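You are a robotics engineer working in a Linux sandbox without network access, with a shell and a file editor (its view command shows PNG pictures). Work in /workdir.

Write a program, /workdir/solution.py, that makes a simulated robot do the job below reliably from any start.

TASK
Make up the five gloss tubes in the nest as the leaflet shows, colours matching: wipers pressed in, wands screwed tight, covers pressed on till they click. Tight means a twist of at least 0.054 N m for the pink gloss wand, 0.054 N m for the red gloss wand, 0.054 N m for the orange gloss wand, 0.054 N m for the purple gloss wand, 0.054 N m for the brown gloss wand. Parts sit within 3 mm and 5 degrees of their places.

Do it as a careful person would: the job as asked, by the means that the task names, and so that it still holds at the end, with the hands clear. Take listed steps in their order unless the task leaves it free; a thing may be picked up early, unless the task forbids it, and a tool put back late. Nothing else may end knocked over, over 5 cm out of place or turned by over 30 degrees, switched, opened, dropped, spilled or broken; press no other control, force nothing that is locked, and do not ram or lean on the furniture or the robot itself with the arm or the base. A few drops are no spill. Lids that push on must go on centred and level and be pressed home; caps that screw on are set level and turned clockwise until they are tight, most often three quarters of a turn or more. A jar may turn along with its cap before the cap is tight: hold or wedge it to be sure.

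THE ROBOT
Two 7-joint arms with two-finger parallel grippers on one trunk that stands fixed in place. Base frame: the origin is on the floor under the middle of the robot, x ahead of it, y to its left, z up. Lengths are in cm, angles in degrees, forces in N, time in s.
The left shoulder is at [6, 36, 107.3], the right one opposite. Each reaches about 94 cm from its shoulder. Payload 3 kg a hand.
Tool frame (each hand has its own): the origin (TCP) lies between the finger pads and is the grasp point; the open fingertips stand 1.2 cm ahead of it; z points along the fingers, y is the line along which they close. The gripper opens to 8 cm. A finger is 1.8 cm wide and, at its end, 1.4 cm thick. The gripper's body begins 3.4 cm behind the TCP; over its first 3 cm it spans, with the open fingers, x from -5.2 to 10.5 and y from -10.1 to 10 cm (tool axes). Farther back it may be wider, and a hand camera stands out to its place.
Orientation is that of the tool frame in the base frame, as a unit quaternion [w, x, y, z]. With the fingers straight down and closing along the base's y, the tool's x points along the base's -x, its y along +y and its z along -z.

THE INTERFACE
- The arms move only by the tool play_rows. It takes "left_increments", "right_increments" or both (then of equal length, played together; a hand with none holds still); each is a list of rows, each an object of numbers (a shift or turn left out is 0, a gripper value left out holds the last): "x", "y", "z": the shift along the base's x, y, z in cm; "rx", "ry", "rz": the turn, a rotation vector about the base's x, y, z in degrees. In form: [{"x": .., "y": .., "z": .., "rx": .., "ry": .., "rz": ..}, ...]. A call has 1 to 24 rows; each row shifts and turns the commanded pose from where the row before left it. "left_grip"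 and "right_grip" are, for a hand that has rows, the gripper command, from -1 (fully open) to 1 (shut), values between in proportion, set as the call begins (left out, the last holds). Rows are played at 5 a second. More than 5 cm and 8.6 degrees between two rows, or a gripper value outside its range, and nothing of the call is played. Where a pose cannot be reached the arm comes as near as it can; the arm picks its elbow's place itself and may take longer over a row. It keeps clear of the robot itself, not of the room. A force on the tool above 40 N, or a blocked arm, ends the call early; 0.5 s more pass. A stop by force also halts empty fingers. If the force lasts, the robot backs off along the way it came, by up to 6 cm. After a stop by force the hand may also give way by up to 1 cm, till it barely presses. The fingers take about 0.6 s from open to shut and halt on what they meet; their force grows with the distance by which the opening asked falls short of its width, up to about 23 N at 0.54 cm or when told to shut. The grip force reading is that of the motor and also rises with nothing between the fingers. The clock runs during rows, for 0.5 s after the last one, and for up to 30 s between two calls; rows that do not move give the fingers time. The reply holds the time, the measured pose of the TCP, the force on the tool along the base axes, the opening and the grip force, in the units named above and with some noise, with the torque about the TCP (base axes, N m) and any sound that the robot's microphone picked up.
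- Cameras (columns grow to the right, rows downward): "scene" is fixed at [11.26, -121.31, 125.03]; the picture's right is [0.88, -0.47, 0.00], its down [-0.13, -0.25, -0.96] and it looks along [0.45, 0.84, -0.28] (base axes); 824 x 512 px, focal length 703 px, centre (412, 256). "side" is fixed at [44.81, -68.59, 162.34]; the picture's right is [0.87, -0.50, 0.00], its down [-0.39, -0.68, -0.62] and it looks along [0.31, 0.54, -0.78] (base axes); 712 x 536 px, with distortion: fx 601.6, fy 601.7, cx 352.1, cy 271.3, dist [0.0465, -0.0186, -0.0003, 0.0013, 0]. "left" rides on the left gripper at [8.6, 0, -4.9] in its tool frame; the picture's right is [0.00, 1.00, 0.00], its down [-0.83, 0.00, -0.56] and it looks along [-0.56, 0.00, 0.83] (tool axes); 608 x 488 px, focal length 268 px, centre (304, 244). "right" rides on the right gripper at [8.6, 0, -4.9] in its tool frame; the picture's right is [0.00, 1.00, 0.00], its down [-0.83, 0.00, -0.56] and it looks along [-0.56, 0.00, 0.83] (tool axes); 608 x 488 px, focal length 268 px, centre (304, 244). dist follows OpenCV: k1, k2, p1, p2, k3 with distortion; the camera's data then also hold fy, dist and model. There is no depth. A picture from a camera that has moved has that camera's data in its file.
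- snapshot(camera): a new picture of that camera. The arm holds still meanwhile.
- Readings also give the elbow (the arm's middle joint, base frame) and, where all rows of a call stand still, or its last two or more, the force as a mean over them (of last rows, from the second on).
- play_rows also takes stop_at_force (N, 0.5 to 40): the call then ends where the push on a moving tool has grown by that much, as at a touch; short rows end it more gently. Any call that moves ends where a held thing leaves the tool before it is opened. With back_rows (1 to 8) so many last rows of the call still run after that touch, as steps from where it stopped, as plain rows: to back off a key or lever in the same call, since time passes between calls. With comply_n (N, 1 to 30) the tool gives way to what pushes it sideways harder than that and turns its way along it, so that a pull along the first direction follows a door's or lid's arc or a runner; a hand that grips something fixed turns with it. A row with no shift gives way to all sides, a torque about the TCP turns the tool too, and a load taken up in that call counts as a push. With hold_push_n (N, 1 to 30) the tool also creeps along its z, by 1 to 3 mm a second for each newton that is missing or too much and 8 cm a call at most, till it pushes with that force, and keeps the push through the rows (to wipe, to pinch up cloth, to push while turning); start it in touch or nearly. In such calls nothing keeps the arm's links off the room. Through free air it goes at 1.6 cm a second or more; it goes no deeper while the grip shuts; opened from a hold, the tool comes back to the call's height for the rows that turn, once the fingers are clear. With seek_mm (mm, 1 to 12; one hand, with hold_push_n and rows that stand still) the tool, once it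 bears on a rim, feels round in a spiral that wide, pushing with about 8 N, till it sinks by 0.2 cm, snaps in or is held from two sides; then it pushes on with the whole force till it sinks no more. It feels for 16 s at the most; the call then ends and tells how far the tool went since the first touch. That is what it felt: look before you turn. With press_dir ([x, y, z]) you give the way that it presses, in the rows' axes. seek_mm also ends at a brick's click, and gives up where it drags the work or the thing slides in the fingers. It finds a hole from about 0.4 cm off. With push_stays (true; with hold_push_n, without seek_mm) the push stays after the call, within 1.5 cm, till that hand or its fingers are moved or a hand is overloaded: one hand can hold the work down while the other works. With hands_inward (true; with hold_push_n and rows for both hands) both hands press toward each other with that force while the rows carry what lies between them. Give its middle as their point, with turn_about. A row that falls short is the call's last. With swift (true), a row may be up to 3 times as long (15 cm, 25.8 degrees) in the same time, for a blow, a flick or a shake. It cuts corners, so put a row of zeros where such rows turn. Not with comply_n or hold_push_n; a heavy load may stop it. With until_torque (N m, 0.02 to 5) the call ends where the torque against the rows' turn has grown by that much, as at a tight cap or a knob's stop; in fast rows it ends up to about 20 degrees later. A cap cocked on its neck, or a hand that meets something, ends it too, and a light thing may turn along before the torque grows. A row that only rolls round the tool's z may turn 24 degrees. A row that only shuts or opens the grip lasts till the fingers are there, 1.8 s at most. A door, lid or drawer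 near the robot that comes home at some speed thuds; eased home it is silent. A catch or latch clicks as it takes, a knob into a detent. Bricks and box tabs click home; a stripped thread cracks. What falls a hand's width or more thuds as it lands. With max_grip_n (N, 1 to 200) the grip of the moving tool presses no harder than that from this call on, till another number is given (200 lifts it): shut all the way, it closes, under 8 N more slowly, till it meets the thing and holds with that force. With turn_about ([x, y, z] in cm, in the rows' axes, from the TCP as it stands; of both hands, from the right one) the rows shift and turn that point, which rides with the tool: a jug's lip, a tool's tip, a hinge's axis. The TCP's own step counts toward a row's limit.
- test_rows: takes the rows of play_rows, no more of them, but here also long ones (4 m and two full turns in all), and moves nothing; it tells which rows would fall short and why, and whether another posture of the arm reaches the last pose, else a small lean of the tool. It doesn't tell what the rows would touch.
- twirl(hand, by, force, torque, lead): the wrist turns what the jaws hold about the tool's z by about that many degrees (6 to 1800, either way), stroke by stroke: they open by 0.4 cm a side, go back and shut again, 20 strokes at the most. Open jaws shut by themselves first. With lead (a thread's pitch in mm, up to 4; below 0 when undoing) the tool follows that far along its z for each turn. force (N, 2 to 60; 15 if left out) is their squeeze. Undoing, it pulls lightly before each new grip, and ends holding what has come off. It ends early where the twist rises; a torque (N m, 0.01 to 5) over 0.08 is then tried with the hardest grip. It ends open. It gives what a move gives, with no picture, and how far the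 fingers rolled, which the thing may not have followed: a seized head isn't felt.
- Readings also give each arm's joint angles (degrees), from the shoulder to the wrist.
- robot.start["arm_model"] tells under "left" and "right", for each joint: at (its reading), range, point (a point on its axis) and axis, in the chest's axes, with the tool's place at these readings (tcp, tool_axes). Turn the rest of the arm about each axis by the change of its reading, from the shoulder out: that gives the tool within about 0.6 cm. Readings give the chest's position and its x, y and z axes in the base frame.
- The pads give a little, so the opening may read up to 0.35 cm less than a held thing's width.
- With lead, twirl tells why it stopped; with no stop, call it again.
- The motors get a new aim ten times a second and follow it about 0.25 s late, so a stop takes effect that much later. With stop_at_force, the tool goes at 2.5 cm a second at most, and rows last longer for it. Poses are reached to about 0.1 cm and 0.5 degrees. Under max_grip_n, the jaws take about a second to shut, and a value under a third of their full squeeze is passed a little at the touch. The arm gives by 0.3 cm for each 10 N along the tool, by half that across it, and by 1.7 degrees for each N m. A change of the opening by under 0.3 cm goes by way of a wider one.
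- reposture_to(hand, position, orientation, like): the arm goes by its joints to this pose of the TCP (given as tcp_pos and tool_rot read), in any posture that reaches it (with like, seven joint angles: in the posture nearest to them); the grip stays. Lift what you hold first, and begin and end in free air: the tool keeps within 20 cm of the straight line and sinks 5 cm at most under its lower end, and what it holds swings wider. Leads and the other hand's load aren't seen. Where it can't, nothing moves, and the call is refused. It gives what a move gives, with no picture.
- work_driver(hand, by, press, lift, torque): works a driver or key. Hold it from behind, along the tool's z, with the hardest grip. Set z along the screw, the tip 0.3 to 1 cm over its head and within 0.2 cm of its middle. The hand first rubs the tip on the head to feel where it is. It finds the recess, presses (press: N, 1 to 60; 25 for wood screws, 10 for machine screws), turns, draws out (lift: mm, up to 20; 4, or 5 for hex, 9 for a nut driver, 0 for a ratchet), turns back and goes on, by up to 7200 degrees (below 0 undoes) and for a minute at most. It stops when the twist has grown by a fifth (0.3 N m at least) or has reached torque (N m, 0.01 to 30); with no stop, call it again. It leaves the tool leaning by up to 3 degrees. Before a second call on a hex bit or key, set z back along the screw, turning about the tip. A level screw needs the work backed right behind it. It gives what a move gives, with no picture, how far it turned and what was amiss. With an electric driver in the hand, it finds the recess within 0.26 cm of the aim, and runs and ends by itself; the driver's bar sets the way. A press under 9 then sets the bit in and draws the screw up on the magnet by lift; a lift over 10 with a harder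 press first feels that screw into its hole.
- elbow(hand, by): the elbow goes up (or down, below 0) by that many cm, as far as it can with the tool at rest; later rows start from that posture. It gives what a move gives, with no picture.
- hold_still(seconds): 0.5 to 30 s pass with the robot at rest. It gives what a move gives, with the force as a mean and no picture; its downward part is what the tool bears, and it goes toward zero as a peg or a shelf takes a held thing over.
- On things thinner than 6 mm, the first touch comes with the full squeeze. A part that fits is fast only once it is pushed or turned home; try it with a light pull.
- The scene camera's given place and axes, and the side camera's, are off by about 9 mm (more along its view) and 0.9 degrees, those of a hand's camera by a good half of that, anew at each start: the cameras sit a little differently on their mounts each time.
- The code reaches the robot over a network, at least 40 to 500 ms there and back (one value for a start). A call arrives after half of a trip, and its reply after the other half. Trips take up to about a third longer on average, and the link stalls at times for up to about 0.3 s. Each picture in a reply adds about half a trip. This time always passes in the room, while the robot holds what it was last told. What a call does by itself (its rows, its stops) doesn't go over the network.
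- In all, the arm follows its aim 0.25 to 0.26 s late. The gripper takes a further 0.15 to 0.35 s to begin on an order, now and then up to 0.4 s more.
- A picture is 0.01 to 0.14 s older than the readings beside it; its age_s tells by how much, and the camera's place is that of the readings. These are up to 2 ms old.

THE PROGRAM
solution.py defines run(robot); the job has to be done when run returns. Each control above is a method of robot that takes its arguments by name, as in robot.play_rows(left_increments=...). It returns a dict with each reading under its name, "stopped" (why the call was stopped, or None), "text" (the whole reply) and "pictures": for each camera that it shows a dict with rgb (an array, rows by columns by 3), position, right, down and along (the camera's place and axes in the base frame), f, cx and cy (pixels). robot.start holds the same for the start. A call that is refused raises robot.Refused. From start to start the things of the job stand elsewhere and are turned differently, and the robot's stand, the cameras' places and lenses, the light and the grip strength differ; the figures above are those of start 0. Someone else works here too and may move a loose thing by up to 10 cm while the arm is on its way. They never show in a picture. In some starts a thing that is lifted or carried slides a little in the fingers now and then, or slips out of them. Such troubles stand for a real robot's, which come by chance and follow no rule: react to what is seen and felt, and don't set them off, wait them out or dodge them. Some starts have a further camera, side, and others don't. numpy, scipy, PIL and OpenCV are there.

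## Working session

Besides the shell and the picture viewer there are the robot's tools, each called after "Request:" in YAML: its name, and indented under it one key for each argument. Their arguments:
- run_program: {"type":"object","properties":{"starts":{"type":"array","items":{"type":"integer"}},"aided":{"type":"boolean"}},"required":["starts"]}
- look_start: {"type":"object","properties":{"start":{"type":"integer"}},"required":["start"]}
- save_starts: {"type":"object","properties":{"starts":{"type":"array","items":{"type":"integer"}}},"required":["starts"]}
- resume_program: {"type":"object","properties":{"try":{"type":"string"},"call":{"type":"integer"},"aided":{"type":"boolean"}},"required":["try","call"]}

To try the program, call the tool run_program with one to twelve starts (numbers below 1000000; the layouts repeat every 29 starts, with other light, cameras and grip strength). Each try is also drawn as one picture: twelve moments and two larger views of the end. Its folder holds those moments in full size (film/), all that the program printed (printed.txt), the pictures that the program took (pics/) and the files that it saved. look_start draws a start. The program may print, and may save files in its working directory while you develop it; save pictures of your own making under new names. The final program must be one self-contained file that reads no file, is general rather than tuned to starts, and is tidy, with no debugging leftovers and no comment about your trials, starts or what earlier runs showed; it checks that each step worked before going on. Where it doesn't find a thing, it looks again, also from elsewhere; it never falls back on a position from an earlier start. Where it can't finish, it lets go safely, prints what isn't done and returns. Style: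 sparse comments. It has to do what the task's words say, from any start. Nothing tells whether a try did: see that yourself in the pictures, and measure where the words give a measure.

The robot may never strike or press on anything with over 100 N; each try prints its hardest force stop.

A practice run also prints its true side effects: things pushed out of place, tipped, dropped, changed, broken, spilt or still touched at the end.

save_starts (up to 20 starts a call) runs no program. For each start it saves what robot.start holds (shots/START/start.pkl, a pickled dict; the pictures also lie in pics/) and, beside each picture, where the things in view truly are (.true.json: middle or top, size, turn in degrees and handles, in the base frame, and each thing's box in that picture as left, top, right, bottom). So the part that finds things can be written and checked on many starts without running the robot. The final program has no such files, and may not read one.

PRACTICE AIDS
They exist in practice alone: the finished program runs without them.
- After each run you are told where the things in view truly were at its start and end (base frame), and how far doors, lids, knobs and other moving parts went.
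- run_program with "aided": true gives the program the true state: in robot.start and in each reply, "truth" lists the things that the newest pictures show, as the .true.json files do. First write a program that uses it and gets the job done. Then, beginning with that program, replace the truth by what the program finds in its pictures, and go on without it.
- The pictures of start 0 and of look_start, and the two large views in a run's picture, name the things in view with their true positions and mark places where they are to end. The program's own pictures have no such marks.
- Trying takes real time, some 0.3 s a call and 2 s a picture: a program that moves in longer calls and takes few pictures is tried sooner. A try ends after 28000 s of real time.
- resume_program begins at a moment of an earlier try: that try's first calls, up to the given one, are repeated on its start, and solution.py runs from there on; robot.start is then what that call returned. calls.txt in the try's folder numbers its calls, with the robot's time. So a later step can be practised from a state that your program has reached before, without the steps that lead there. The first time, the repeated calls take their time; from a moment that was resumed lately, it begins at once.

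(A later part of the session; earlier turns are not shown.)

```bash
cd /workdir && wc -l src/*.py dev/*.py && cat src/10_basics.py src/15_parts.py src/20_arm.py
```

```text
   136 src/10_basics.py
    73 src/15_parts.py
   267 src/20_arm.py
   105 src/30_board.py
   204 src/40_find.py
    72 src/50_plan.py
   162 src/60_cell.py
   246 src/70_job.py
    20 dev/ba0.py
   120 dev/ba1.py
    49 dev/base.py
     6 dev/ed.py
    20 dev/ev.py
    23 dev/lash_tail.py
     5 dev/mkjobs.py
    15 dev/mont.py
    67 dev/off.py
    23 dev/reach_tail.py
    12 dev/stats.py
    18 dev/survey_tail.py
     9 dev/t_cal.py
    17 dev/t_cal2.py
    48 dev/t_cal3.py
    36 dev/t_col.py
    12 dev/t_cov.py
    19 dev/t_find.py
    15 dev/t_hand.py
    20 dev/t_id.py
    15 dev/t_id2.py
    11 dev/t_mask.py
    29 dev/t_plan.py
    16 dev/t_reach.py
    32 dev/t_shape.py
    15 dev/t_wire.py
    84 dev/tail.py
     7 dev/tools_show.py
    23 dev/tr.py
    17 dev/truth.py
    28 dev/wire.py
     2 dev/wire_model.py
  2098 total
"""Makes up five lip gloss tubes in the nest: tubes, wipers, wands, covers.

Lengths are in cm and angles in degrees. Parts and tools share one kind of pose:
a position, a yaw about the vertical and a lean about the level y axis that results.
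"""
import copy
import functools
import itertools
import math
from contextlib import suppress
from dataclasses import dataclass, replace

import cv2
import numpy as np
from scipy import ndimage
from scipy.optimize import least_squares, linear_sum_assignment
from scipy.spatial.transform import Rotation

UP = np.array([0.0, 0.0, 1.0])
FINGERS_DOWN = np.diag([-1.0, 1.0, -1.0])


# ---------------------------------------------------------------- geometry

def wrap(angle, period=360.0):
    return (angle + period / 2) % period - period / 2


def unit(v):
    return v / (np.linalg.norm(v, axis=-1, keepdims=True) + 1e-12)


def ramp(values, zero, one):
    return np.clip((values - zero) / (one - zero), 0, 1)


def turn_matrix(vector):
    return Rotation.from_rotvec(vector, degrees=True).as_matrix()


def turn_between(first, second):
    return Rotation.from_matrix(second @ first.T).as_rotvec(degrees=True)


class Pose:
    def __init__(self, pos, yaw=0.0, lean=0.0):
        self.pos, self.yaw, self.lean = np.array(pos, float), float(yaw), float(lean)
        cy, sy = math.cos(math.radians(yaw)), math.sin(math.radians(yaw))
        cl, sl = math.cos(math.radians(lean)), math.sin(math.radians(lean))
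        self.axes = np.array([[cy * cl, -sy, cy * sl], [sy * cl, cy, sy * sl], [-sl, 0.0, cl]])

    def out(self, points):
        return np.asarray(points, float) @ self.axes.T + self.pos

    def into(self, points):
        return (np.asarray(points, float) - self.pos) @ self.axes

    def shifted(self, by):
        return Pose(self.pos + by, self.yaw, self.lean)

    def raised(self, by):
        return self.shifted(by * UP)

    def at_height(self, z):
        return self.raised(z - self.pos[2])

    def carrying(self, held):
        return Pose(self.out(held.pos), self.yaw, self.lean + held.lean)

    def carrier(self, held):
        """The tool's pose that puts a thing, held so, at this pose."""
        return Pose(Pose(self.pos, self.yaw, self.lean - held.lean).out(-held.pos), self.yaw, wrap(self.lean - held.lean))

    @property
    def plumb(self):
        return abs(self.axes[2, 2]) > 0.999


class Box:
    def __init__(self, pose, low, high):
        low, high = np.array(low, float), np.array(high, float)
        self.pose = Pose(pose.out((low + high) / 2), pose.yaw, pose.lean)
        self.half = np.abs(high - low) / 2

    def corners(self, grow=0.0):
        signs = np.array(list(itertools.product((-1, 1), repeat=3)))
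        return self.pose.out(signs * (self.half + grow))

    def distance(self, points):
        over = np.abs(self.pose.into(points)) - self.half
        return np.linalg.norm(np.maximum(over, 0), axis=-1) + np.minimum(over.max(-1), 0)

    def skin(self, spacing):
        ticks = [np.linspace(-h, h, math.ceil(2 * h / spacing) + 1) for h in self.half]
        grid = np.stack(np.meshgrid(*ticks), -1).reshape(-1, 3)
        return self.pose.out(grid[(np.abs(grid) > self.half - 1e-6).any(1)])

    def hides(self, eye, points):
        start = self.pose.into(eye)
        way = self.pose.into(points) - start + 1e-9
        first, second = (-self.half - start) / way, (self.half - start) / way
        enter, leave = np.minimum(first, second).max(-1), np.maximum(first, second).min(-1)
        return (enter < leave) & (enter < 0.995) & (leave > 0)


ORIGIN = Pose((0, 0, 0))


# ---------------------------------------------------------------- the workstation
# Board frame: from the middle of the board's top, x toward the leaflet.

BOARD_HEIGHT_GUESS = 76.0
BOARD_TINT = (0.33, 0.41, 0.51)
BOARD = ((-16, -35, -0.9), (16, 35, 0))
BENCH = ((-20.5, -53, -30), (55, 100, -0.9))
NEST = ((-1.5, -13.5, 0), (5.5, 13.5, 3.3))
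WAND_RACK = ((-12.8, -23.1, 0), (12.8, -19.9, 6))
TUBE_RACK = ((-12.5, 19.7, 0), (12.5, 23.3, 1.6))
BIN = ((28.5, -50, -0.9), (55, -27.5, 17))
PRESS = [((8, 42.5, -0.9), (30, 46.5, 1.5)), ((8.5, 50, -0.9), (40, 100, 14))]
PEGS = [((x - r, y - r, 0), (x + r, y + r, top)) for x in (-10, -5, 0, 5, 10)
        for y, r, top in ((29.5, 0.55, 1.2), (-30, 0.8, 0.3))]
POCKETS = [(2.0, y, 0.8) for y in (10, 5, 0, -5, -10)]
WIPER_PINS = [(x, 29.5, 1.2) for x in (-10, -5, 0, 5, 10)]
NEST_LABELS = [((-1.35, y - 2.1, 3.3), (0.19, y + 2.1, 3.3)) for _, y, _ in POCKETS]
BOARD_LABELS = [((-15.27, y - 2.76, 0), (-13.75, y + 2.76, 0.1)) for y in (29.5, 21.5, -21.5, -30)]
SEARCH = ((-21, -53, -0.5), (34, 53, 10))


def supports(board):
    return [Box(board, *shape) for shape in (BENCH, BOARD, NEST, WAND_RACK, TUBE_RACK)]


def furniture(board):
    leaflet = Box(Pose(board.out((19.3, 0, -0.9)), board.yaw, 30), (0, -17, -3), (15, 26.5, 33))
    return supports(board) + [leaflet, Box(board, *BIN)]


# ---------------------------------------------------------------- the parts
# A part's frame has its origin at the end that goes down, and z along its axis.

def prism(ring, low, high):
    return np.array([(x, y, z) for z in (low, high) for x, y in ring])


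def cylinder(radius, low, high):
    return prism([(radius * math.cos(a), radius * math.sin(a)) for a in np.arange(24) * math.pi / 12], low, high)


def square_bar(half, bevel, length):
    inner, signs = half - bevel, list(itertools.product((-1, 1), repeat=2))
    sides = [(sx * x, sy * y) for sx, sy in signs for x, y in ((half, inner), (inner, half))]
    return np.r_[prism(sides, bevel, length - bevel), prism(np.multiply(signs, inner), 0, length)]


@dataclass(eq=False)
class Kind:
    name: str
    solids: list  # convex; the first is the one that is gripped
    rims: tuple  # radii of the circles on its top
    width: float
    length: float
    grip: float  # height of the point that is gripped
    pad: float  # how far ahead of the TCP that point lies
    mouth: float  # its origin's height over the pocket's floor as it enters
    seat: float  # when it is let go
    home: float  # and when it is fast
    push: float  # the force, in N, with which it is set in

    @property
    def middle(self):
        return self.solids[0].mean(0)


TUBE = Kind("tube", [square_bar(0.99, 0.09, 6.2), cylinder(0.68, 6.2, 7.4)], rims=(0.6,),
            width=2.0, length=7.4, grip=4.9, pad=0.0, mouth=2.5, seat=0.0, home=0.0, push=7)
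WIPER = Kind("wiper", [cylinder(0.65, 1.0, 1.15), cylinder(0.47, 0, 1.0)], rims=(0.66, 0.43),
             width=1.3, length=1.15, grip=1.08, pad=0.8, mouth=7.4, seat=6.75, home=6.4, push=4.5)
WAND = Kind("wand", [cylinder(0.9, 5.5, 7.6), cylinder(0.2, 1.4, 5.5)], rims=(0.885,),
            width=1.8, length=7.6, grip=6.6, pad=0.3, mouth=7.55, seat=1.3, home=0.7, push=3)
COVER = Kind("cover", [cylinder(1.08, 0, 3.4)], rims=(1.07,),
             width=2.15, length=3.4, grip=2.1, pad=0.2, mouth=8.3, seat=6.3, home=6.2, push=4)
KINDS = (TUBE, WIPER, WAND, COVER)

# In the order of the nest's labels: hue, its spread, and least saturation in linear light.
COLOURS = {"pink": (-20, 12, 0.36), "red": (0, 7, 0.45), "orange": (16, 9, 0.6),
           "purple": (-98, 25, 0.36), "brown": (14, 11, 0.26)}


@dataclass(eq=False)
class Part:
    kind: Kind
    colour: str
    pose: Pose = None  # None while its place is not known
    slot: int = None  # the pocket that it has been set into
    fast: bool = False

    def __str__(self):
        return f"{self.colour} {self.kind.name}"

    @property
    def middle(self):
        return self.pose.out(self.kind.middle)

    def centred(self, middle, yaw, lean):
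        return replace(self, pose=Pose(Pose(middle, yaw, lean).out(-self.kind.middle), yaw, lean))

    def boxes(self, grow=0.0):
        return [Box(self.pose, solid.min(0) - grow, solid.max(0) + grow) for solid in self.kind.solids]

# ---------------------------------------------------------------- pictures

class View:
    """A hand camera's picture; mount is the correction to the camera's stated place."""

    def __init__(self, picture, arm):
        self.arm, self.tool, self.opening = arm, arm.pose, arm.opening
        self.light = (picture["rgb"].astype(np.float32) / 255) ** 2.2
        self.size = np.array(self.light.shape[1::-1])
        self.focal = picture["f"]
        self.centre = np.array([picture["cx"], picture["cy"]]) - 0.5
        self.stated_eye = np.array(picture["position"], float)
        self.stated_axes = np.array([picture[k] for k in ("right", "down", "along")], float).T
        self.masks = {}
        self.set_mount(arm.mount)

    def set_mount(self, mount):
        self.eye = self.stated_eye + self.stated_axes @ mount[:3]
        self.axes = self.stated_axes @ turn_matrix(mount[3:])

    def from_hand(self):
        """The same picture, with the tool's frame as the world."""
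        view = copy.copy(self)
        view.eye, view.axes, view.tool = self.tool.into(self.eye), self.tool.axes.T @ self.axes, ORIGIN
        return view

    def project(self, points):
        local = (points - self.eye) @ self.axes
        return local[..., :2] / np.maximum(local[..., 2:], 0.3) * self.focal + self.centre

    def shows(self, points, blockers=(), margin=3):
        pixels = self.project(points)
        seen = ((pixels > margin) & (pixels < self.size - 1 - margin)).all(-1)
        seen &= (points - self.eye) @ self.axes[:, 2] > 2
        for box in finger_boxes(self.tool, self.opening, 0.12) + list(blockers):
            seen[seen] = ~box.hides(self.eye, points[seen])
        return seen

    def sample(self, pixels, image=None):
        grid = np.atleast_3d(pixels[None] if pixels.ndim == 2 else pixels).astype(np.float32)
        image = self.light if image is None else image
        values = cv2.remap(image, grid, None, cv2.INTER_LINEAR, borderMode=cv2.BORDER_REPLICATE)
        return values[0] if pixels.ndim == 2 else values

    def profiles(self, pixels, normals, reach, image=None):
        """The values along each normal, with their offsets in pixels."""
        offsets = np.arange(-reach - 2, reach + 2.01, 0.25)
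        return offsets, self.sample(pixels[:, None] + offsets[:, None] * normals[:, None], image)

    def hsv(self):
        balanced = cv2.GaussianBlur(self.light, (3, 3), 0.6) / self.arm.white + 0.004
        return cv2.cvtColor(balanced.astype(np.float32), cv2.COLOR_RGB2HSV)

    def hsv_at(self, points):
        columns, rows = np.clip(np.round(self.project(points)), 0, self.size - 1).astype(int).T
        return self.hsv[rows, columns].T

    def mask(self, colour):
        """How much each pixel looks like the colour, from 0 to 1."""
        if colour not in self.masks:
            hue, saturation, value = cv2.split(self.hsv)
            if colour == "white":
                self.masks[colour] = ramp(saturation, 0.3, 0.15) * ramp(value, 0.25, 0.8)
            else:
                middle, spread, least = COLOURS[colour]
                self.masks[colour] = ramp(np.abs(wrap(hue - middle)) / spread, 1.3, 0.8) * ramp(saturation - least, -0.1, 0.1)
        return self.masks[colour]


def slope(profiles):
    return ndimage.gaussian_filter1d(profiles, 2.4, axis=1, order=1, mode="nearest") * 4


def peaks(offsets, strength, preference=1.0):
    """Offset and height of the best local maximum in each row."""
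    crest = np.zeros(strength.shape, bool)
    crest[:, 8:-8] = ((strength >= np.roll(strength, 1, 1)) & (strength > np.roll(strength, -1, 1)))[:, 8:-8]
    rows = np.arange(len(strength))
    best = np.clip(np.argmax(strength * crest * preference, 1), 1, len(offsets) - 2)
    before, at, after = (strength[rows, best + k] for k in (-1, 0, 1))
    fine = np.clip((before - after) / (2 * (before - 2 * at + after) - 1e-12), -1, 1)
    return offsets[best] + 0.25 * fine, at * crest[rows, best], best


# ---------------------------------------------------------------- the arms
# A tool's pose has z from the fingertips to the wrist and the camera on its -x side.

HAND = [((-2.0, -10.2, 3.4), (2.0, 10.2, 11)), ((-3.3, -4, 7), (3.3, 4, 11)), ((2, -1.6, 4.5), (5.3, 1.6, 8.5)),
        ((-10.5, -1.6, 4.4), (-6.5, 1.6, 8.2)), ((-6.5, -1, 6), (-2, 1, 9))]
CAMERA = (-8.6, 0, 4.9)
WRIST = ((-6, -9, 11), (6, 9, 27))
STILL = [np.zeros(6)]
JAW_GAP = 0.9
THREAD_LEAD_MM = 2.8


class Setback(Exception):
    """A step did not work; it may be tried again."""


def finger_boxes(tool, opening, grow=0.0):
    boxes = []
    for side in (-1, 1):
        for half, inner, outer, low, high in ((0.9, 0.0, 1.45, -1.2, 1.2), (1.05, 0.6, 2.6, 1.2, 3.8)):
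            boxes.append(Box(tool, (-half - grow, side * (opening / 2 + inner - grow), low - grow),
                             (half + grow, side * (opening / 2 + outer + grow), high + grow)))
    return boxes


@functools.lru_cache(maxsize=None)
def hand_skin(opening):
    """Points on the hand in its own frame, and the room to leave around each."""
    groups = [(box.skin(0.5), 0.1) for box in finger_boxes(ORIGIN, opening)]
    groups += [(Box(ORIGIN, *shape).skin(1.1), 0.6) for shape in HAND] + [(Box(ORIGIN, *WRIST).skin(3), 1.5)]
    return np.concatenate([skin for skin, _ in groups]), np.concatenate([[room] * len(skin) for skin, room in groups])


def crowding(tool, opening, obstacles):
    """Zero for a hand in the open, infinite for one that would touch."""
    skin, room = hand_skin(opening)
    points, total = tool.out(skin), 0.0
    for box in obstacles:
        near = np.flatnonzero(np.abs(points[:, 2] - box.pose.pos[2]) < np.abs(box.pose.axes[2]) @ box.half + 2.7)
        if len(near) and box.distance(tool.pos) < 32:
            gap = (box.distance(points[near]) - room[near]).min()
            if gap < 0:
                return math.inf
            total += max(0.0, 1.2 - gap) ** 2
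    return total


class Arm:
    def __init__(self, robot, name, readings):
        self.robot, self.name, self.readings = robot, name, readings
        self.side = 1 if name == "left" else -1
        self.shoulder = np.add(readings["chest position"], readings["arm_model"][name]["point"][0])
        self.rest = Pose(self.shoulder + (32, 14 * self.side, 3), -20 * self.side)
        self.posture = list(readings[name + "_joint angles"])
        self.mount, self.white = np.zeros(6), np.ones(3)
        self.load = self.held = None
        self.heard = ""
        self.aim, self.aim_axes, self.samples = self.pose.pos, self.axes, 1

    def call(self, control, **arguments):
        try:
            reply = getattr(self.robot, control)(**arguments)
        except self.robot.Refused as refusal:
            raise Setback(f"{control} was refused: {refusal}") from refusal
        self.readings.update(reply)
        self.heard += " ".join(line for line in reply["text"].splitlines() if line.startswith("heard"))
        return reply

    @property
    def opening(self):
        return self.readings[self.name + "_opening"]

    @property
    def axes(self):
        w, x, y, z = self.readings[self.name + "_tool_rot"]
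        return Rotation.from_quat([x, y, z, w]).as_matrix() @ FINGERS_DOWN

    @property
    def pose(self):
        axes = self.axes
        return Pose(self.readings[self.name + "_tcp_pos"], math.degrees(math.atan2(-axes[0, 1], axes[1, 1])),
                    math.degrees(math.atan2(-axes[2, 0], axes[2, 2])))

    def easy_yaw(self, pose):
        """The yaw that would put the last joint in the middle of its range."""
        dx, dy, _ = pose.out(10 * UP) - self.shoulder
        return math.degrees(math.atan2(dy, dx)) - 45 * self.side

    def strain(self, pose):
        """Zero for an easy pose, infinite for one out of reach."""
        flange, axis = pose.out(20.7 * UP) - self.shoulder, pose.axes[:, 2]
        stretch = np.linalg.norm(flange - 8.8 * unit(flange - axis * (flange @ axis)))
        twist = abs(wrap(pose.yaw - self.easy_yaw(pose)))
        if not 24 < stretch < 70.6 or twist > 152:
            return math.inf
        return float(2 * ramp(stretch, 65, 70.6) ** 2 + ramp(stretch, 34, 24) + twist / 500 + ramp(twist, 115, 152)
                     + 2 * ramp(-unit(flange) @ axis, 0.8, 1.0))

    def between(self, start, goal, step=4.0, turn=8.0):
        """Poses up to the goal, turning the way round that the wrist can follow."""
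        first, last = (np.r_[pose.pos, self.easy_yaw(pose) + wrap(pose.yaw - self.easy_yaw(pose)), pose.lean]
                       for pose in (start, goal))
        way = last - first
        count = max(1, math.ceil(np.linalg.norm(way[:3]) / step), math.ceil(np.linalg.norm(way[3:]) / turn))
        return [Pose(values[:3], *values[3:]) for values in np.linspace(first, last, count + 1)[1:]]

    def rows_through(self, poses, step=4.0, turn=8.0):
        rows, pos, axes = [], self.aim, self.aim_axes
        for start, goal in zip([self.pose, *poses], poses):
            for pose in self.between(start, goal, step, turn):
                swing = turn_between(axes, pose.axes)
                swing *= min(1.0, 1.06 * turn / (np.linalg.norm(swing) + 1e-9))
                rows.append(np.r_[pose.pos - pos, swing])
                pos, axes = pose.pos, turn_matrix(swing) @ axes
        return rows

    def increments(self, rows):
        return {self.name + "_increments": [dict(zip(("x", "y", "z", "rx", "ry", "rz"), row.tolist())) for row in rows]}

    def track(self, rows=None):
        """Estimates the commanded pose, about which the measured one scatters; without rows, from scratch."""
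        for row in rows or []:
            self.aim, self.aim_axes = self.aim + row[:3], turn_matrix(row[3:]) @ self.aim_axes
        miss, swing = self.pose.pos - self.aim, turn_between(self.aim_axes, self.axes)
        if rows is None or np.linalg.norm(miss) > 0.45 or np.linalg.norm(swing) > 2:
            self.samples = 0
        if not self.samples or np.any(rows):
            self.samples = min(self.samples + 1, 5)
            self.aim, self.aim_axes = self.aim + miss / self.samples, turn_matrix(swing / self.samples) @ self.aim_axes

    def can_follow(self, poses):
        for scale in itertools.count(1):
            rows = self.rows_through(poses, 4.0 * scale, 8.0 * scale)
            if len(rows) <= 24:
                return "fall short" not in self.call("test_rows", **self.increments(rows))["text"]

    def play(self, rows, width=None, **options):
        """Plays the rows; tells whether they ran to their end."""
        if width is not None:
            options[self.name + "_grip"] = float(1 - width / 4)
        for first in range(0, len(rows), 24):
            batch = rows[first:first + 24]
            stopped = self.call("play_rows", **self.increments(batch), **options)["stopped"]
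            self.track(None if stopped else batch)
            if self.load and self.opening < self.load.kind.width - 0.6:
                self.load.pose, self.load = None, None
                raise Setback("it slipped out of the fingers")
            if stopped:
                return False
        return True

    def move(self, *poses, step=4.0, **options):
        if not self.play(self.rows_through(poses, step) + STILL * 2, **options):
            raise Setback(f"the {self.name} arm was stopped: {self.readings['stopped']}")
        if np.linalg.norm(self.pose.pos - poses[-1].pos) > 1.0:
            raise Setback(f"the {self.name} arm fell short")

    def feel(self, goal, force, step):
        """Goes toward the goal until a touch; tells whether there was one."""
        return not self.play(self.rows_through([goal], step) + STILL, stop_at_force=force)

    def twirl(self, by):
        self.call("twirl", hand=self.name, by=by, force=15, torque=0.08, lead=math.copysign(THREAD_LEAD_MM, by))
        self.track()

    def twist(self):
        """The torque about the vertical, as a mean."""
        readings = [self.call("hold_still", seconds=0.5)[self.name + "_torque"][2] for _ in range(3)]
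        return float(np.mean(readings))

    def reposture(self):
        x, y, z, w = Rotation.from_matrix(self.rest.axes @ FINGERS_DOWN).as_quat().tolist()
        with suppress(Setback):
            self.call("reposture_to", hand=self.name, position=self.rest.pos.tolist(), orientation=[w, x, y, z], like=self.posture)
            self.track()

    def jaws(self, width, force=200):
        self.play(STILL * 6, width, max_grip_n=force)

    def look(self):
        return View(self.call("snapshot", camera=self.name)["pictures"][self.name], self)
```

```bash
cd /workdir && cat src/30_board.py src/40_find.py
```

```text
# ---------------------------------------------------------------- finding the board

def guess_board(views):
    """Matches the dark board's outline on the light bench in a top-down mosaic."""
    cell = 0.5
    xs, ys = np.arange(5, 125, cell), np.arange(-85, 85, cell)
    ground = np.stack(np.broadcast_arrays(xs[:, None], ys[None, :], BOARD_HEIGHT_GUESS), -1)
    mosaic, count = np.zeros(ground.shape[:2], np.float32), np.zeros(ground.shape[:2], np.float32)
    for view in views:
        grey = (view.light.mean(2) ** (1 / 2.2) * 255).astype(np.uint8)
        bright = cv2.threshold(grey, 0, 2, cv2.THRESH_OTSU)[1].astype(np.float32) - 1
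        seen = view.shows(ground)
        mosaic += view.sample(view.project(ground), bright) * seen
        count += seen
    mosaic /= np.maximum(count, 1)
    ticks = np.arange(-42, 42.1, cell)
    patch = np.stack(np.broadcast_arrays(ticks[:, None], ticks[None, :], 0.0), -1)
    best_score, best = 0.45, None
    for yaw in range(-44, 45, 2):
        outside = (np.abs(Pose((0, 0, 0), yaw).into(patch)[..., :2]) - BOARD[1][:2]).max(-1)
        stencil = (np.sign(outside) * (np.abs(outside) < 3.2)).astype(np.float32)
        _, score, _, (j, i) = cv2.minMaxLoc(cv2.matchTemplate(mosaic, stencil / np.abs(stencil).sum(), cv2.TM_CCORR))
        if score > best_score:
            best_score, best = score, Pose((xs[i] + 42, ys[j] + 42, BOARD_HEIGHT_GUESS), yaw)
    return best


def board_edges():
    """Rows of: point, outward direction, sign of the step in brightness, whether it is a raised rim."""
    rows = []
    shapes = [(BOARD, 1.5, 1, True), (NEST, 0.8, -1, True)]
    shapes += [(label, 0.6, -1, False) for label in BOARD_LABELS]
    shapes += [(label, 0.6, 1, False) for label in NEST_LABELS]
    for (low, high), spacing, sign, rim in shapes:
        for axis, end in itertools.product((0, 1), (-1, 1)):
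            if (low, high) in NEST_LABELS and (axis, end) == (0, -1):
                continue
            for along in np.arange(low[1 - axis] + 0.4, high[1 - axis] - 0.39, spacing):
                point, outward = np.array(high, float), np.zeros(3)
                point[axis], point[1 - axis], outward[axis] = (high if end > 0 else low)[axis], along, end
                rows.append(np.r_[point - (0.04 + 0.05 * rim) * UP, outward, sign, rim])
    return np.array(rows)


def measure_board_edges(view, board, edges, reach_cm):
    points, outward = board.out(edges[:, :3]), edges[:, 3:6] @ board.axes.T
    away = (unit(points - view.eye) * outward).sum(1)
    distance = np.linalg.norm(points - view.eye, axis=1)
    usable = view.shows(points, [Box(board, *NEST), Box(board, *WAND_RACK)], 8) & (distance < 50)
    usable &= (edges[:, 7] == 0) | (away > 0.0)
    if reach_cm > 0.3:
        usable &= edges[:, 7] == 1
    if usable.sum() < 5:
        return np.zeros((0, 3)), np.zeros((0, 2)), np.zeros((0, 2))
    edges, points, outward = edges[usable], points[usable], outward[usable]
    pixels = view.project(points)
    along = unit(view.project(points + 0.01 * np.cross(UP, outward)) - pixels)
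    across = view.project(points + 0.01 * outward) - pixels
    normals = unit(across - along * (across * along).sum(1, keepdims=True))
    reach = np.maximum(reach_cm * view.focal / distance[usable], 1.5)
    offsets, colours = view.profiles(pixels, normals, math.ceil(reach.max()))
    grey = colours[..., 1]
    found, strength, index = peaks(offsets, slope(grey) * edges[:, 6:7], np.abs(offsets) <= reach[:, None])
    clear = strength > 0.12 * grey[np.arange(len(grey)), index]
    return edges[clear, :3], (pixels + found[:, None] * normals)[clear], normals[clear]


def calibrate(views, board, reaches):
    """Fits the board's pose and the cameras' mounts to the board's edges; gives the pose and the misfit."""
    arms = list(dict.fromkeys(view.arm for view in views))
    edges = board_edges()

    def apply(values):
        for k, arm in enumerate(arms):
            arm.mount = values[4 + 6 * k:10 + 6 * k].copy()
        for view in views:
            view.set_mount(view.arm.mount)
        return Pose(values[:3], values[3])

    def misfit(values, measured):
        pose = apply(values)
        errors = [((view.project(pose.out(points)) - pixels) * normals).sum(1)
                  for view, (points, pixels, normals) in zip(views, measured)]
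        return np.concatenate(errors + [0.5 * values[4:]])

    for reach in reaches:
        measured = [measure_board_edges(view, board, edges, reach) for view in views]
        start = np.concatenate([board.pos, [board.yaw]] + [arm.mount for arm in arms])
        fit = least_squares(misfit, start, args=(measured,), loss="cauchy", f_scale=2.5 * reach, max_nfev=12)
        board = apply(fit.x)
    return board, float(np.median(np.abs(fit.fun)))


def nest_shift(views, board):
    """How far the nest lies from its expected place, as these pictures see it."""
    edges = board_edges()
    measured = [measure_board_edges(view, board, edges[edges[:, 2] > 1], 0.2) for view in views]

    def misfit(shift):
        errors = [((view.project(board.out(points) + (*shift, 0)) - pixels) * normals).sum(1)
                  for view, (points, pixels, normals) in zip(views, measured)]
        return np.concatenate(errors + [5 * shift])

    return np.r_[least_squares(misfit, np.zeros(2), loss="soft_l1", f_scale=0.4).x, 0]


# ---------------------------------------------------------------- finding the parts

def balance_white(views, board):
    spots = board.out([(x, y, 0.01) for x in (-12, -8, 9, 13) for y in range(-34, 35, 2)])
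    for arm in {view.arm for view in views}:
        colours = [view.sample(view.project(spots))[view.shows(spots)] for view in views if view.arm is arm]
        arm.white = np.median(np.concatenate(colours), 0) / BOARD_TINT


def outline(view, kind, pose, blockers):
    """The visible outline: points in the part's frame, their pixels and outward normals."""
    hulls, pieces = [], []
    for solid in kind.solids:
        pixels = view.project(pose.out(solid))
        order = cv2.convexHull(pixels.astype(np.float32), returnPoints=False)[:, 0]
        sides = np.roll(pixels[order], -1, 0) - pixels[order]
        hulls.append((solid[order], pixels[order], sides, unit(sides[:, ::-1] * (1, -1))))
    for corners, pixels, sides, normals in hulls:
        run = np.r_[0, np.cumsum(np.linalg.norm(sides, axis=1))]
        spacing = max(2.0, run[-1] / 120)
        share, index = np.modf(np.interp(np.arange(spacing / 2, run[-1], spacing), run, np.arange(len(run))))
        share, index = share[:, None], index.astype(int)
        piece = np.c_[corners[index] * (1 - share) + np.roll(corners, -1, 0)[index] * share,
                      pixels[index] + sides[index] * share, normals[index]]
        for _, others, _, facing in hulls:
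            if others is not pixels:
                piece = piece[(((piece[:, 3:5] + piece[:, 5:])[:, None] - others) * facing).sum(2).max(1) > 0]
        pieces.append(piece)
    rows = np.concatenate(pieces)
    points = pose.out(rows[:, :3])
    rows = rows[view.shows(points + 0.3 * unit(view.eye - points), blockers)]
    return rows[:, :3], rows[:, 3:5], rows[:, 5:]


def best_views(views, point, blockers, count=8):
    around = point + 0.9 * np.r_[np.eye(3), -np.eye(3)]
    views = [view for view in views if view.shows(around, blockers).sum() >= 3]
    return sorted(views, key=lambda view: np.linalg.norm(view.eye - point))[:count]


def agreement(part, views, blockers, slack=0.15):
    """The share of the outline that shows as an edge, with the part's colour on its inside only."""
    steps = [np.zeros(4)]
    for view in views:
        _, pixels, normals = outline(view, part.kind, part.pose, blockers)
        if len(pixels):
            reach = normals * max(1.5, slack * view.focal / np.linalg.norm(view.eye - part.middle))
            inner, outer = view.sample(pixels - reach), view.sample(pixels + reach)
            edge = ramp(np.linalg.norm(inner - outer, axis=1) / np.linalg.norm(inner + outer + 0.01, axis=1), 0.07, 0.2)
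            inner, outer = (view.sample(pixels + side * reach, view.mask(part.colour)) for side in (-1, 1))
            steps.append(np.maximum(inner, edge * min(0.7, 3 * inner.mean())) - outer)
    return float(np.concatenate(steps).mean())


def right_shade(part, views):
    """Orange and brown have nearly one hue and differ in strength."""
    points = np.concatenate([part.middle + (part.pose.out(part.kind.solids[0]) - part.middle) * k for k in (0.2, 0.5, 0.8)])
    chroma = np.percentile([view.hsv_at(points)[1:].prod(0) for view in views], 75)
    return {"orange": chroma > 0.58, "brown": chroma < 0.68}.get(part.colour, True)


def measure_outline(view, part, blockers, reach_cm):
    points, pixels, normals = outline(view, part.kind, part.pose, blockers)
    if not len(points):
        return points, pixels, normals
    reach = math.ceil(max(1.5, reach_cm * view.focal / np.linalg.norm(view.eye - part.middle)))
    offsets, colours = view.profiles(pixels, normals, reach)
    mask = view.profiles(pixels, normals, reach, view.mask(part.colour))[1]
    step = np.clip(np.roll(mask, 8, 1) - np.roll(mask, -8, 1), 0, 1)
    strength = np.linalg.norm(slope(colours), axis=2)
    found, height, index = peaks(offsets, strength, step ** 2 / (1 + (offsets / reach) ** 2))
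    rows = np.arange(len(step))
    clear = (height > 0.08 * np.linalg.norm(colours[rows, index], axis=1)) & (step[rows, index] > 0.4)
    return points[clear], (pixels + found[:, None] * normals)[clear], normals[clear]


def measure_rims(view, part, blockers, reach_cm):
    points = np.concatenate([cylinder(radius, part.kind.length, 0)[:24] for radius in part.kind.rims])
    places = part.pose.out(points)
    points = points[view.shows(places, blockers) & (unit(view.eye - places) @ part.pose.axes[:, 2] > 0.4)]
    if not len(points):
        return points, points[:, :2], points[:, :2]
    pixels = view.project(part.pose.out(points))
    normals = unit(view.project(part.pose.out(points + 0.01 * np.cross(UP, points))) - pixels)[:, ::-1] * (1, -1)
    reach = math.ceil(max(1.0, reach_cm * view.focal / np.linalg.norm(view.eye - part.middle)))
    offsets, colours = view.profiles(pixels, normals, reach)
    found, height, index = peaks(offsets, np.linalg.norm(slope(colours), axis=2), 1 / (1 + 4 * (offsets / reach) ** 2))
    clear = height > 0.1 * np.linalg.norm(colours[np.arange(len(colours)), index], axis=1)
    return points[clear], (pixels + found[:, None] * normals)[clear], normals[clear]


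def fit_part(part, views, blockers, freedom, reaches=(0.7, 0.35, 0.15, 0.08)):
    """The part, moved onto its outlines; freedom's rows are likely changes of x, y, z, yaw and lean."""
    start, amounts = np.r_[part.middle, part.pose.yaw, part.pose.lean], np.zeros(len(freedom))

    def moved(amounts):
        values = start + amounts @ freedom
        return part.centred(values[:3], *values[3:])

    def misfit(amounts, measured):
        pose = moved(amounts).pose
        return np.concatenate([((view.project(pose.out(points)) - pixels) * normals).sum(1)
                               for view, points, pixels, normals in measured] + [[0.0]])

    for reach in reaches:
        measures = (measure_outline, measure_rims) if reach < 0.15 else (measure_outline,)
        measured = [(view, *measure(view, moved(amounts), blockers, reach)) for view in views for measure in measures]
        for _ in range(4):
            errors = misfit(amounts, measured)
            slopes = np.array([misfit(amounts + 0.01 * row, measured) - errors for row in np.eye(len(freedom))]) / 0.01
            weighted = slopes / (1 + (errors / (0.4 + 4 * reach)) ** 2)
            amounts = amounts - np.linalg.solve(weighted @ slopes.T + 4 * np.eye(len(freedom)), weighted @ errors + 4 * amounts)
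    return moved(amounts)


def freedom_of(part):
    if part.pose.plumb:
        return np.diag([1.0, 1.0, 0.02, 20.0 * (part.kind is TUBE), 0.0])[:4]
    return np.diag([1.0, 1.0, 0.5, 20.0, 10.0])


def pose_in_hand(part, held, views):
    """Where the part now is in the fingers; the given pose, unless it has clearly slid."""
    views, expected = [view.from_hand() for view in views], replace(part, pose=held)
    freedom = np.diag([0.4, 0.05, 0.6, 0.0, 15.0])[[0, 1, 2, 4]]
    guesses = [expected.centred(expected.middle + (x, 0, z), 0, held.lean + lean)
               for x in (0, -0.4, 0.4) for z in (0, 0.4, -0.4, -0.8, -1.2) for lean in (0, -12, 12, -25, 25, -45, 45)]
    guesses.sort(key=lambda guess: -agreement(guess, views, (), 0.2))
    fits = [fit_part(guess, views, (), freedom, (0.3, 0.15, 0.08, 0.05)) for guess in [expected] + guesses[:2]]
    best = max(fits, key=lambda fit: agreement(fit, views, (), 0.05))
    return best.pose, agreement(best, views, (), 0.05), agreement(expected, views, (), 0.05)


def band_end_down(part, views, blockers):
    """The cover, turned end for end if its gold band is at the other end."""
    ring = cylinder(part.kind.width / 2, 0.27, part.kind.length - 0.27)
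    points, facing = part.pose.out(ring), unit(ring * (1, 1, 0)) @ part.pose.axes.T
    leads = [np.zeros(2)]
    for view in views:
        seen = view.shows(points, blockers) & ((unit(view.eye - points) * facing).sum(1) > 0.35)
        golden = np.clip(wrap(view.hsv_at(points)[0] - COLOURS[part.colour][0]), 0, 20).reshape(2, -1)
        leads.append((golden[0] - golden[1])[seen.reshape(2, -1).all(0)])
    if np.concatenate(leads).mean() > (-4 if part.pose.lean == 0 else 0):
        return part
    return replace(part, pose=Pose(part.pose.out(part.kind.length * UP), part.pose.yaw + 180, 180 - part.pose.lean))


def coloured_lumps(views, colour, board, blockers, known):
    """Lumps of space that have the colour in nearly every view, without the known boxes."""
    cell = 0.5
    grid = np.stack(np.meshgrid(*(np.arange(a, b, cell) for a, b in zip(*SEARCH)), indexing="ij"), -1)
    points = board.out(grid.reshape(len(grid), -1, 3)).astype(np.float32)
    hits = sum(cv2.remap(view.mask(colour), view.project(points).astype(np.float32), None, cv2.INTER_NEAREST) for view in views)
    index = np.flatnonzero(hits > 1.9)
    points = points.reshape(-1, 3)[index]
    yes, votes = np.zeros(len(points)), np.zeros(len(points))
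    for view in views:
        seen = np.flatnonzero(view.shows(points, blockers))
        columns, rows = np.round(view.project(points[seen])).astype(int).T
        mine = view.mask(colour)[rows, columns]
        others = np.max([view.mask(other)[rows, columns] for other in COLOURS if other != colour], 0)
        yes[seen] += mine
        votes[seen] += mine + (1 - mine) * (1 - 0.8 * others)
    solid = (yes > 1.9) & (yes > 0.66 * votes)
    for box in list(blockers) + known:
        solid[solid] = box.distance(points[solid]) > 0.3
    volume = np.zeros(grid.shape[:3], bool)
    volume.flat[index[solid]] = True
    labels, count = ndimage.label(volume)
    lumps = [points[labels.flat[index] == k + 1] for k in range(count)]
    return sorted((lump for lump in lumps if len(lump) * cell ** 3 > 1.5), key=len, reverse=True)[:8]


def poses_for(kind, lump, ground):
    """The ways a part of this kind could stand, lie or lean in the lump."""
    middle = lump.mean(0)
    axis = np.linalg.eigh(np.cov(lump.T))[1][:, 2]
    turns = [(yaw, 0) for yaw in ((0, 30, 60) if kind is TUBE else (0,))]
    if kind is TUBE:
        turns += [(math.degrees(math.atan2(y, x)), math.degrees(math.acos(z))) for x, y, z in (axis, -axis) if abs(z) < 0.98]
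    else:
        turns += [(yaw, 90) for yaw in range(0, 180 if kind is COVER else 360, 20)] + [(0, 180)] * (kind is not COVER)
    poses = []
    for yaw, lean in turns:
        pose = Pose(Pose(middle, yaw, lean).out(-kind.middle), yaw, lean)
        sunk = ground(middle) - pose.out(kind.solids[0])[:, 2].min()
        poses.append(pose.raised(sunk) if abs(sunk) < 1.2 else pose)
    return poses


def explain(part, lump, views, blockers, ground):
    """The part's best fit to the lump, and how well it agrees with the pictures."""
    views = best_views(views, lump.mean(0), blockers)
    if not views:
        return 0.0, part
    guesses = [replace(part, pose=pose) for pose in poses_for(part.kind, lump, ground)]
    guesses.sort(key=lambda guess: -agreement(guess, views[:4], blockers, 0.45))
    fits = [fit_part(guess, views, blockers, freedom_of(guess)) for guess in guesses[:3]]
    score, best = max(((agreement(fit, views, blockers) + 0.04 * (fit.pose.lean == 0), fit) for fit in fits), key=lambda pair: pair[0])
    if not right_shade(best, views) or any(box.distance(best.middle) < 0.3 for box in blockers):
        return 0.0, best
    return score, band_end_down(best, views, blockers) if part.kind is COVER else best
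```

```bash
cd /workdir && cat src/50_plan.py src/60_cell.py
```

```text
# ---------------------------------------------------------------- choosing grasps

@dataclass
class Plan:
    cost: float
    arm: Arm
    held: Pose  # the part in the tool's frame
    source: Pose  # the part's poses, written with the tool's yaw
    target: Pose


def facings(kind, pose):
    """The same pose, written with each yaw at which the fingers can close on the part."""
    if not pose.plumb:
        return [pose, Pose(pose.pos, pose.yaw + 180, -pose.lean)]
    return [Pose(pose.pos, pose.yaw + turn, pose.lean) for turn in range(0, 360, 90 if kind is TUBE else 15)]


def facing_like(kind, pose, yaw):
    return min(facings(kind, pose), key=lambda facing: abs(wrap(facing.yaw - yaw)))


def holds(kind, lean):
    """Ways to hold a part that leans so, with their costs: mid-pad, or near a corner to clear the ground."""
    for tool_lean in (0, 10, -10, 20, -20, 28, -28, 36, -36, 45, -45, 54):
        for across in (0.0, 0.4, -0.4):
            point = (across, 0, -max(kind.pad, 0.65 if across else 0))
            slant = wrap(lean - tool_lean)
            yield abs(across) * 2, Pose(Pose(point, 0, slant).out(-kind.grip * UP), 0, slant)


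def best_plan(arms, part, target, around_source, around_target, ceiling, barred=()):
    """The cheapest way to take the part to the target in one grasp, or None."""
    kind, opening = part.kind, part.kind.width + JAW_GAP

    def options(arm, poses, held):
        found = []
        for pose in poses:
            tool = pose.carrier(held)
            if abs(tool.lean) < 62 and not any(arm is other and np.linalg.norm(tool.out(10 * UP) - bad.out(10 * UP)) < 1.5
                                               and abs(wrap(tool.yaw - bad.yaw)) < 40 for other, bad in barred):
                strain = max(arm.strain(tool), arm.strain(tool.at_height(ceiling + kind.length)))
                found.append((abs(tool.lean) / 12 + (tool.lean / 45) ** 4 + strain, pose))
        return sorted((option for option in found if option[0] < math.inf), key=lambda option: option[0])

    def cheapest(found, held, obstacles):
        least, choice = math.inf, None
        for cost, pose in found:
            if cost < least:
                cost += crowding(pose.carrier(held), opening, obstacles)
                if cost < least:
                    least, choice = cost, pose
        return least, choice

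    candidates = []
    sources, targets = facings(kind, part.pose), facings(kind, target)
    for arm, lean in itertools.product(arms, {source.lean for source in sources}):
        for cost, held in holds(kind, lean):
            picks = options(arm, [source for source in sources if source.lean == lean], held)
            places = picks and options(arm, targets, held)
            if places:
                candidates.append((cost + picks[0][0] + places[0][0], cost, arm, held, picks, places))
    best = Plan(math.inf, None, None, None, None)
    for bound, cost, arm, held, picks, places in sorted(candidates, key=lambda candidate: candidate[0]):
        if bound < best.cost and crowding(ORIGIN, opening, replace(part, pose=held).boxes()) < math.inf:
            pick_cost, source = cheapest(picks, held, around_source)
            place_cost, place = cheapest(places, held, around_target) if source else (math.inf, None)
            if cost + pick_cost + place_cost < best.cost:
                best = Plan(cost + pick_cost + place_cost, arm, held, source, place)
    return best if best.arm else None


# ---------------------------------------------------------------- the work cell

SURVEY = [(-12, 14, 27, 0, 0), (-8, 36, 22, 0, 15), (2, 24, 19, 50, 0), (-2, 7, 15, 0, -15),
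          (-2, 8, 22, -90, 10), (0, 40, 22, -90, 0), (-3, 30, 20, -170, 0), (0, 8, 17, -180, 22)]


class Cell:
    """What is where, and how to get about without touching it."""

    def __init__(self, robot):
        readings = dict(robot.start)
        self.arms = [Arm(robot, name, readings) for name in ("left", "right")]
        self.parts = [Part(kind, "white" if kind is WIPER else colour)
                      for kind in KINDS for colour in COLOURS]
        self.board = None
        self.surveys = 0

    def others(self, *apart):
        loads = [arm.load for arm in self.arms]
        return [part for part in self.parts if part.pose and part not in apart and part not in loads]

    def column(self, slot):
        return [part for part in self.parts if part.slot == slot]

    def blockers(self, *apart):
        return furniture(self.board) + [part.boxes()[0] for part in self.others(*apart)]

    def obstacles(self, *apart):
        fixed = furniture(self.board) + [Box(self.board, *shape) for shape in PRESS + PEGS]
        return fixed + [box for part in self.others(*apart) for box in part.boxes()]

    def ground(self, point):
        tops = [box.pose.pos[2] + box.half[2] for box in supports(self.board)
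                if (np.abs(box.pose.into(point)[:2]) < box.half[:2]).all()]
        return max([top for top in tops if top < point[2]], default=self.board.pos[2] + BENCH[1][2])

    @property
    def ceiling(self):
        """The height above which nothing stands."""
        tops = [part.pose.out(part.kind.length * UP)[2] for part in self.others()]
        return max(tops + [self.board.pos[2] + 8.2]) + 1.2

    def flying(self, arm, pose):
        """The pose, raised as far as needed for hand and load to pass over everything."""
        points = hand_skin(3.0)[0]
        if arm.load:
            points = np.r_[points, arm.held.out(np.concatenate(arm.load.kind.solids + [[(0, 0, 0)]]))]
        return pose.raised(max(0.0, self.ceiling - pose.out(points)[:, 2].min()))

    def route(self, arm, goal):
        """Up, across and down to the goal; by way of the board's middle where the straight way is barred."""
        start, obstacles = arm.pose, furniture(self.board) + [Box(self.board, *PRESS[1])]
        middle = self.board.out((-3, 10 * arm.side, 16))
        ways = [[start, goal], [start, Pose(middle, start.yaw), Pose(middle, goal.yaw), goal]]
        if max(abs(start.lean), abs(goal.lean)) > 25 and len(arm.between(start, goal, 100)) > 9:
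            ways.reverse()
        for way, extra in itertools.product(ways, (0, 3, 7)):
            poses = [pose for a, b in zip(way, way[1:]) for pose in [a] + arm.between(a, b, 6, 12)]
            height = extra + max(self.flying(arm, pose.at_height(0)).pos[2] for pose in poses)
            poses, corners = ([pose.at_height(max(height, pose.pos[2])) for pose in group] for group in (poses, way))
            if all(crowding(pose, 3.0, obstacles) < math.inf for pose in [goal] + poses[1:]) and arm.can_follow(corners + [goal]):
                return corners + [goal]
        return None

    def park(self, arm):
        if np.linalg.norm(arm.pose.pos - arm.rest.pos) > 2:
            route = self.route(arm, arm.rest)
            arm.move(*route or [self.flying(arm, arm.pose).raised(8)])
            if np.abs(np.subtract(arm.readings[arm.name + "_joint angles"], arm.posture))[[2, 4]].max() > 45 or not route:
                arm.reposture()

    def fly(self, arm, goal, width=None):
        """Takes the arm to a pose in free air; tells whether there was a way."""
        for other in self.arms:
            if other is not arm:
                self.park(other)
        route = arm.strain(goal) < math.inf and self.route(arm, goal)
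        if route:
            arm.move(*route, width=width)
        return bool(route)

    def hover(self, arm, tool, width=None):
        if not self.fly(arm, self.flying(arm, tool), width):
            raise Setback(f"the {arm.name} arm has no way there")

    def rise(self, arm):
        arm.move(self.flying(arm, arm.pose), step=1.5)

    def survey(self):
        """Pictures of the whole bench, each time from other places."""
        shift = Pose((0, 0, 0), 137 * self.surveys).out((4, 0, 0)) * (self.surveys > 0)
        self.surveys += 1
        views = []
        for arm in self.arms:
            for x, y, z, yaw, lean in SURVEY:
                if self.fly(arm, Pose(self.board.out((x, y * arm.side, z)) + shift, self.board.yaw + yaw * arm.side, lean), 3.0):
                    views.append(arm.look())
        return views

    def find_board(self):
        views = [arm.look() for arm in self.arms]
        self.board = guess_board(views)
        for ahead in (45, 60):
            if self.board is None:
                for arm in self.arms:
                    arm.move(arm.pose.at_height(115), Pose((ahead, 22 * arm.side, 115), 0, 10))
                    views.append(arm.look())
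                self.board = guess_board(views)
        if self.board is None:
            raise Setback("the board was not found")
        views = self.survey()
        self.board, misfit = calibrate(views, self.board, (3, 2, 1.2, 0.6, 0.25, 0.12, 0.08))
        if misfit > 0.4:
            raise Setback("the board could not be measured")
        balance_white(views, self.board)
        return views

    def identify(self, views):
        """Gives a place to each part that has none, where the pictures show it."""
        fixed = furniture(self.board)
        for colour in COLOURS:
            missing = [part for part in self.parts if part.colour == colour and part.pose is None]
            if not missing:
                continue
            known = [box for part in self.others() for box in part.boxes(0.2)]
            lumps = coloured_lumps(views, colour, self.board, fixed, known)
            fits = [[explain(part, lump, views, self.blockers(), self.ground) for lump in lumps] for part in missing]
            scores = np.array([[score for score, _ in row] for row in fits]).reshape(len(missing), len(lumps))
            for row, column in zip(*linear_sum_assignment(-scores)):
                if scores[row, column] > 0.5:
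                    missing[row].pose = fits[row][column][1].pose
        for pin in self.board.out(WIPER_PINS):
            missing = [part for part in self.parts if part.kind is WIPER and part.pose is None]
            if missing and all(np.linalg.norm(part.pose.pos - pin) > 1 for part in self.others()):
                guess = replace(missing[0], pose=Pose(pin))
                if agreement(guess, best_views(views, guess.middle, self.blockers(), 4), self.blockers()) > 0.3:
                    missing[0].pose = guess.pose

    def search(self):
        """Looks the bench over again, for lost parts and for moved ones."""
        views = self.survey()
        for part in self.others():
            blockers = self.blockers(part)
            if part.slot is None and agreement(part, best_views(views, part.middle, blockers, 5), blockers) < 0.3:
                part.pose = None
        self.identify(views)

    def look_over(self, arm, tool, point, width=None, all_round=False):
        """Pictures from above the point, or all round it, and from above the tool's pose, where the arm stays."""
        hover = self.flying(arm, tool)
        shifts = Pose((0, 0, 0), hover.yaw).out([(7, 0, 0), (-5, 0, 0), (3, 7, 0), (3, -7, 0), (0, 7, 0), (0, -7, 0), (0, 0, 6)])
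        stands = sorted((hover.shifted(shift) for shift in shifts),
                        key=lambda pose: np.linalg.norm((pose.out(CAMERA) - point)[:2]))
        views = []
        for stand in stands:
            fresh = all(np.linalg.norm(stand.pos - view.tool.pos) > 4 for view in views)
            if fresh and len(views) < (4 if all_round else 1) and self.fly(arm, stand, width):
                views.append(arm.look())
        self.hover(arm, tool, width)
        return views + [arm.look()]
```

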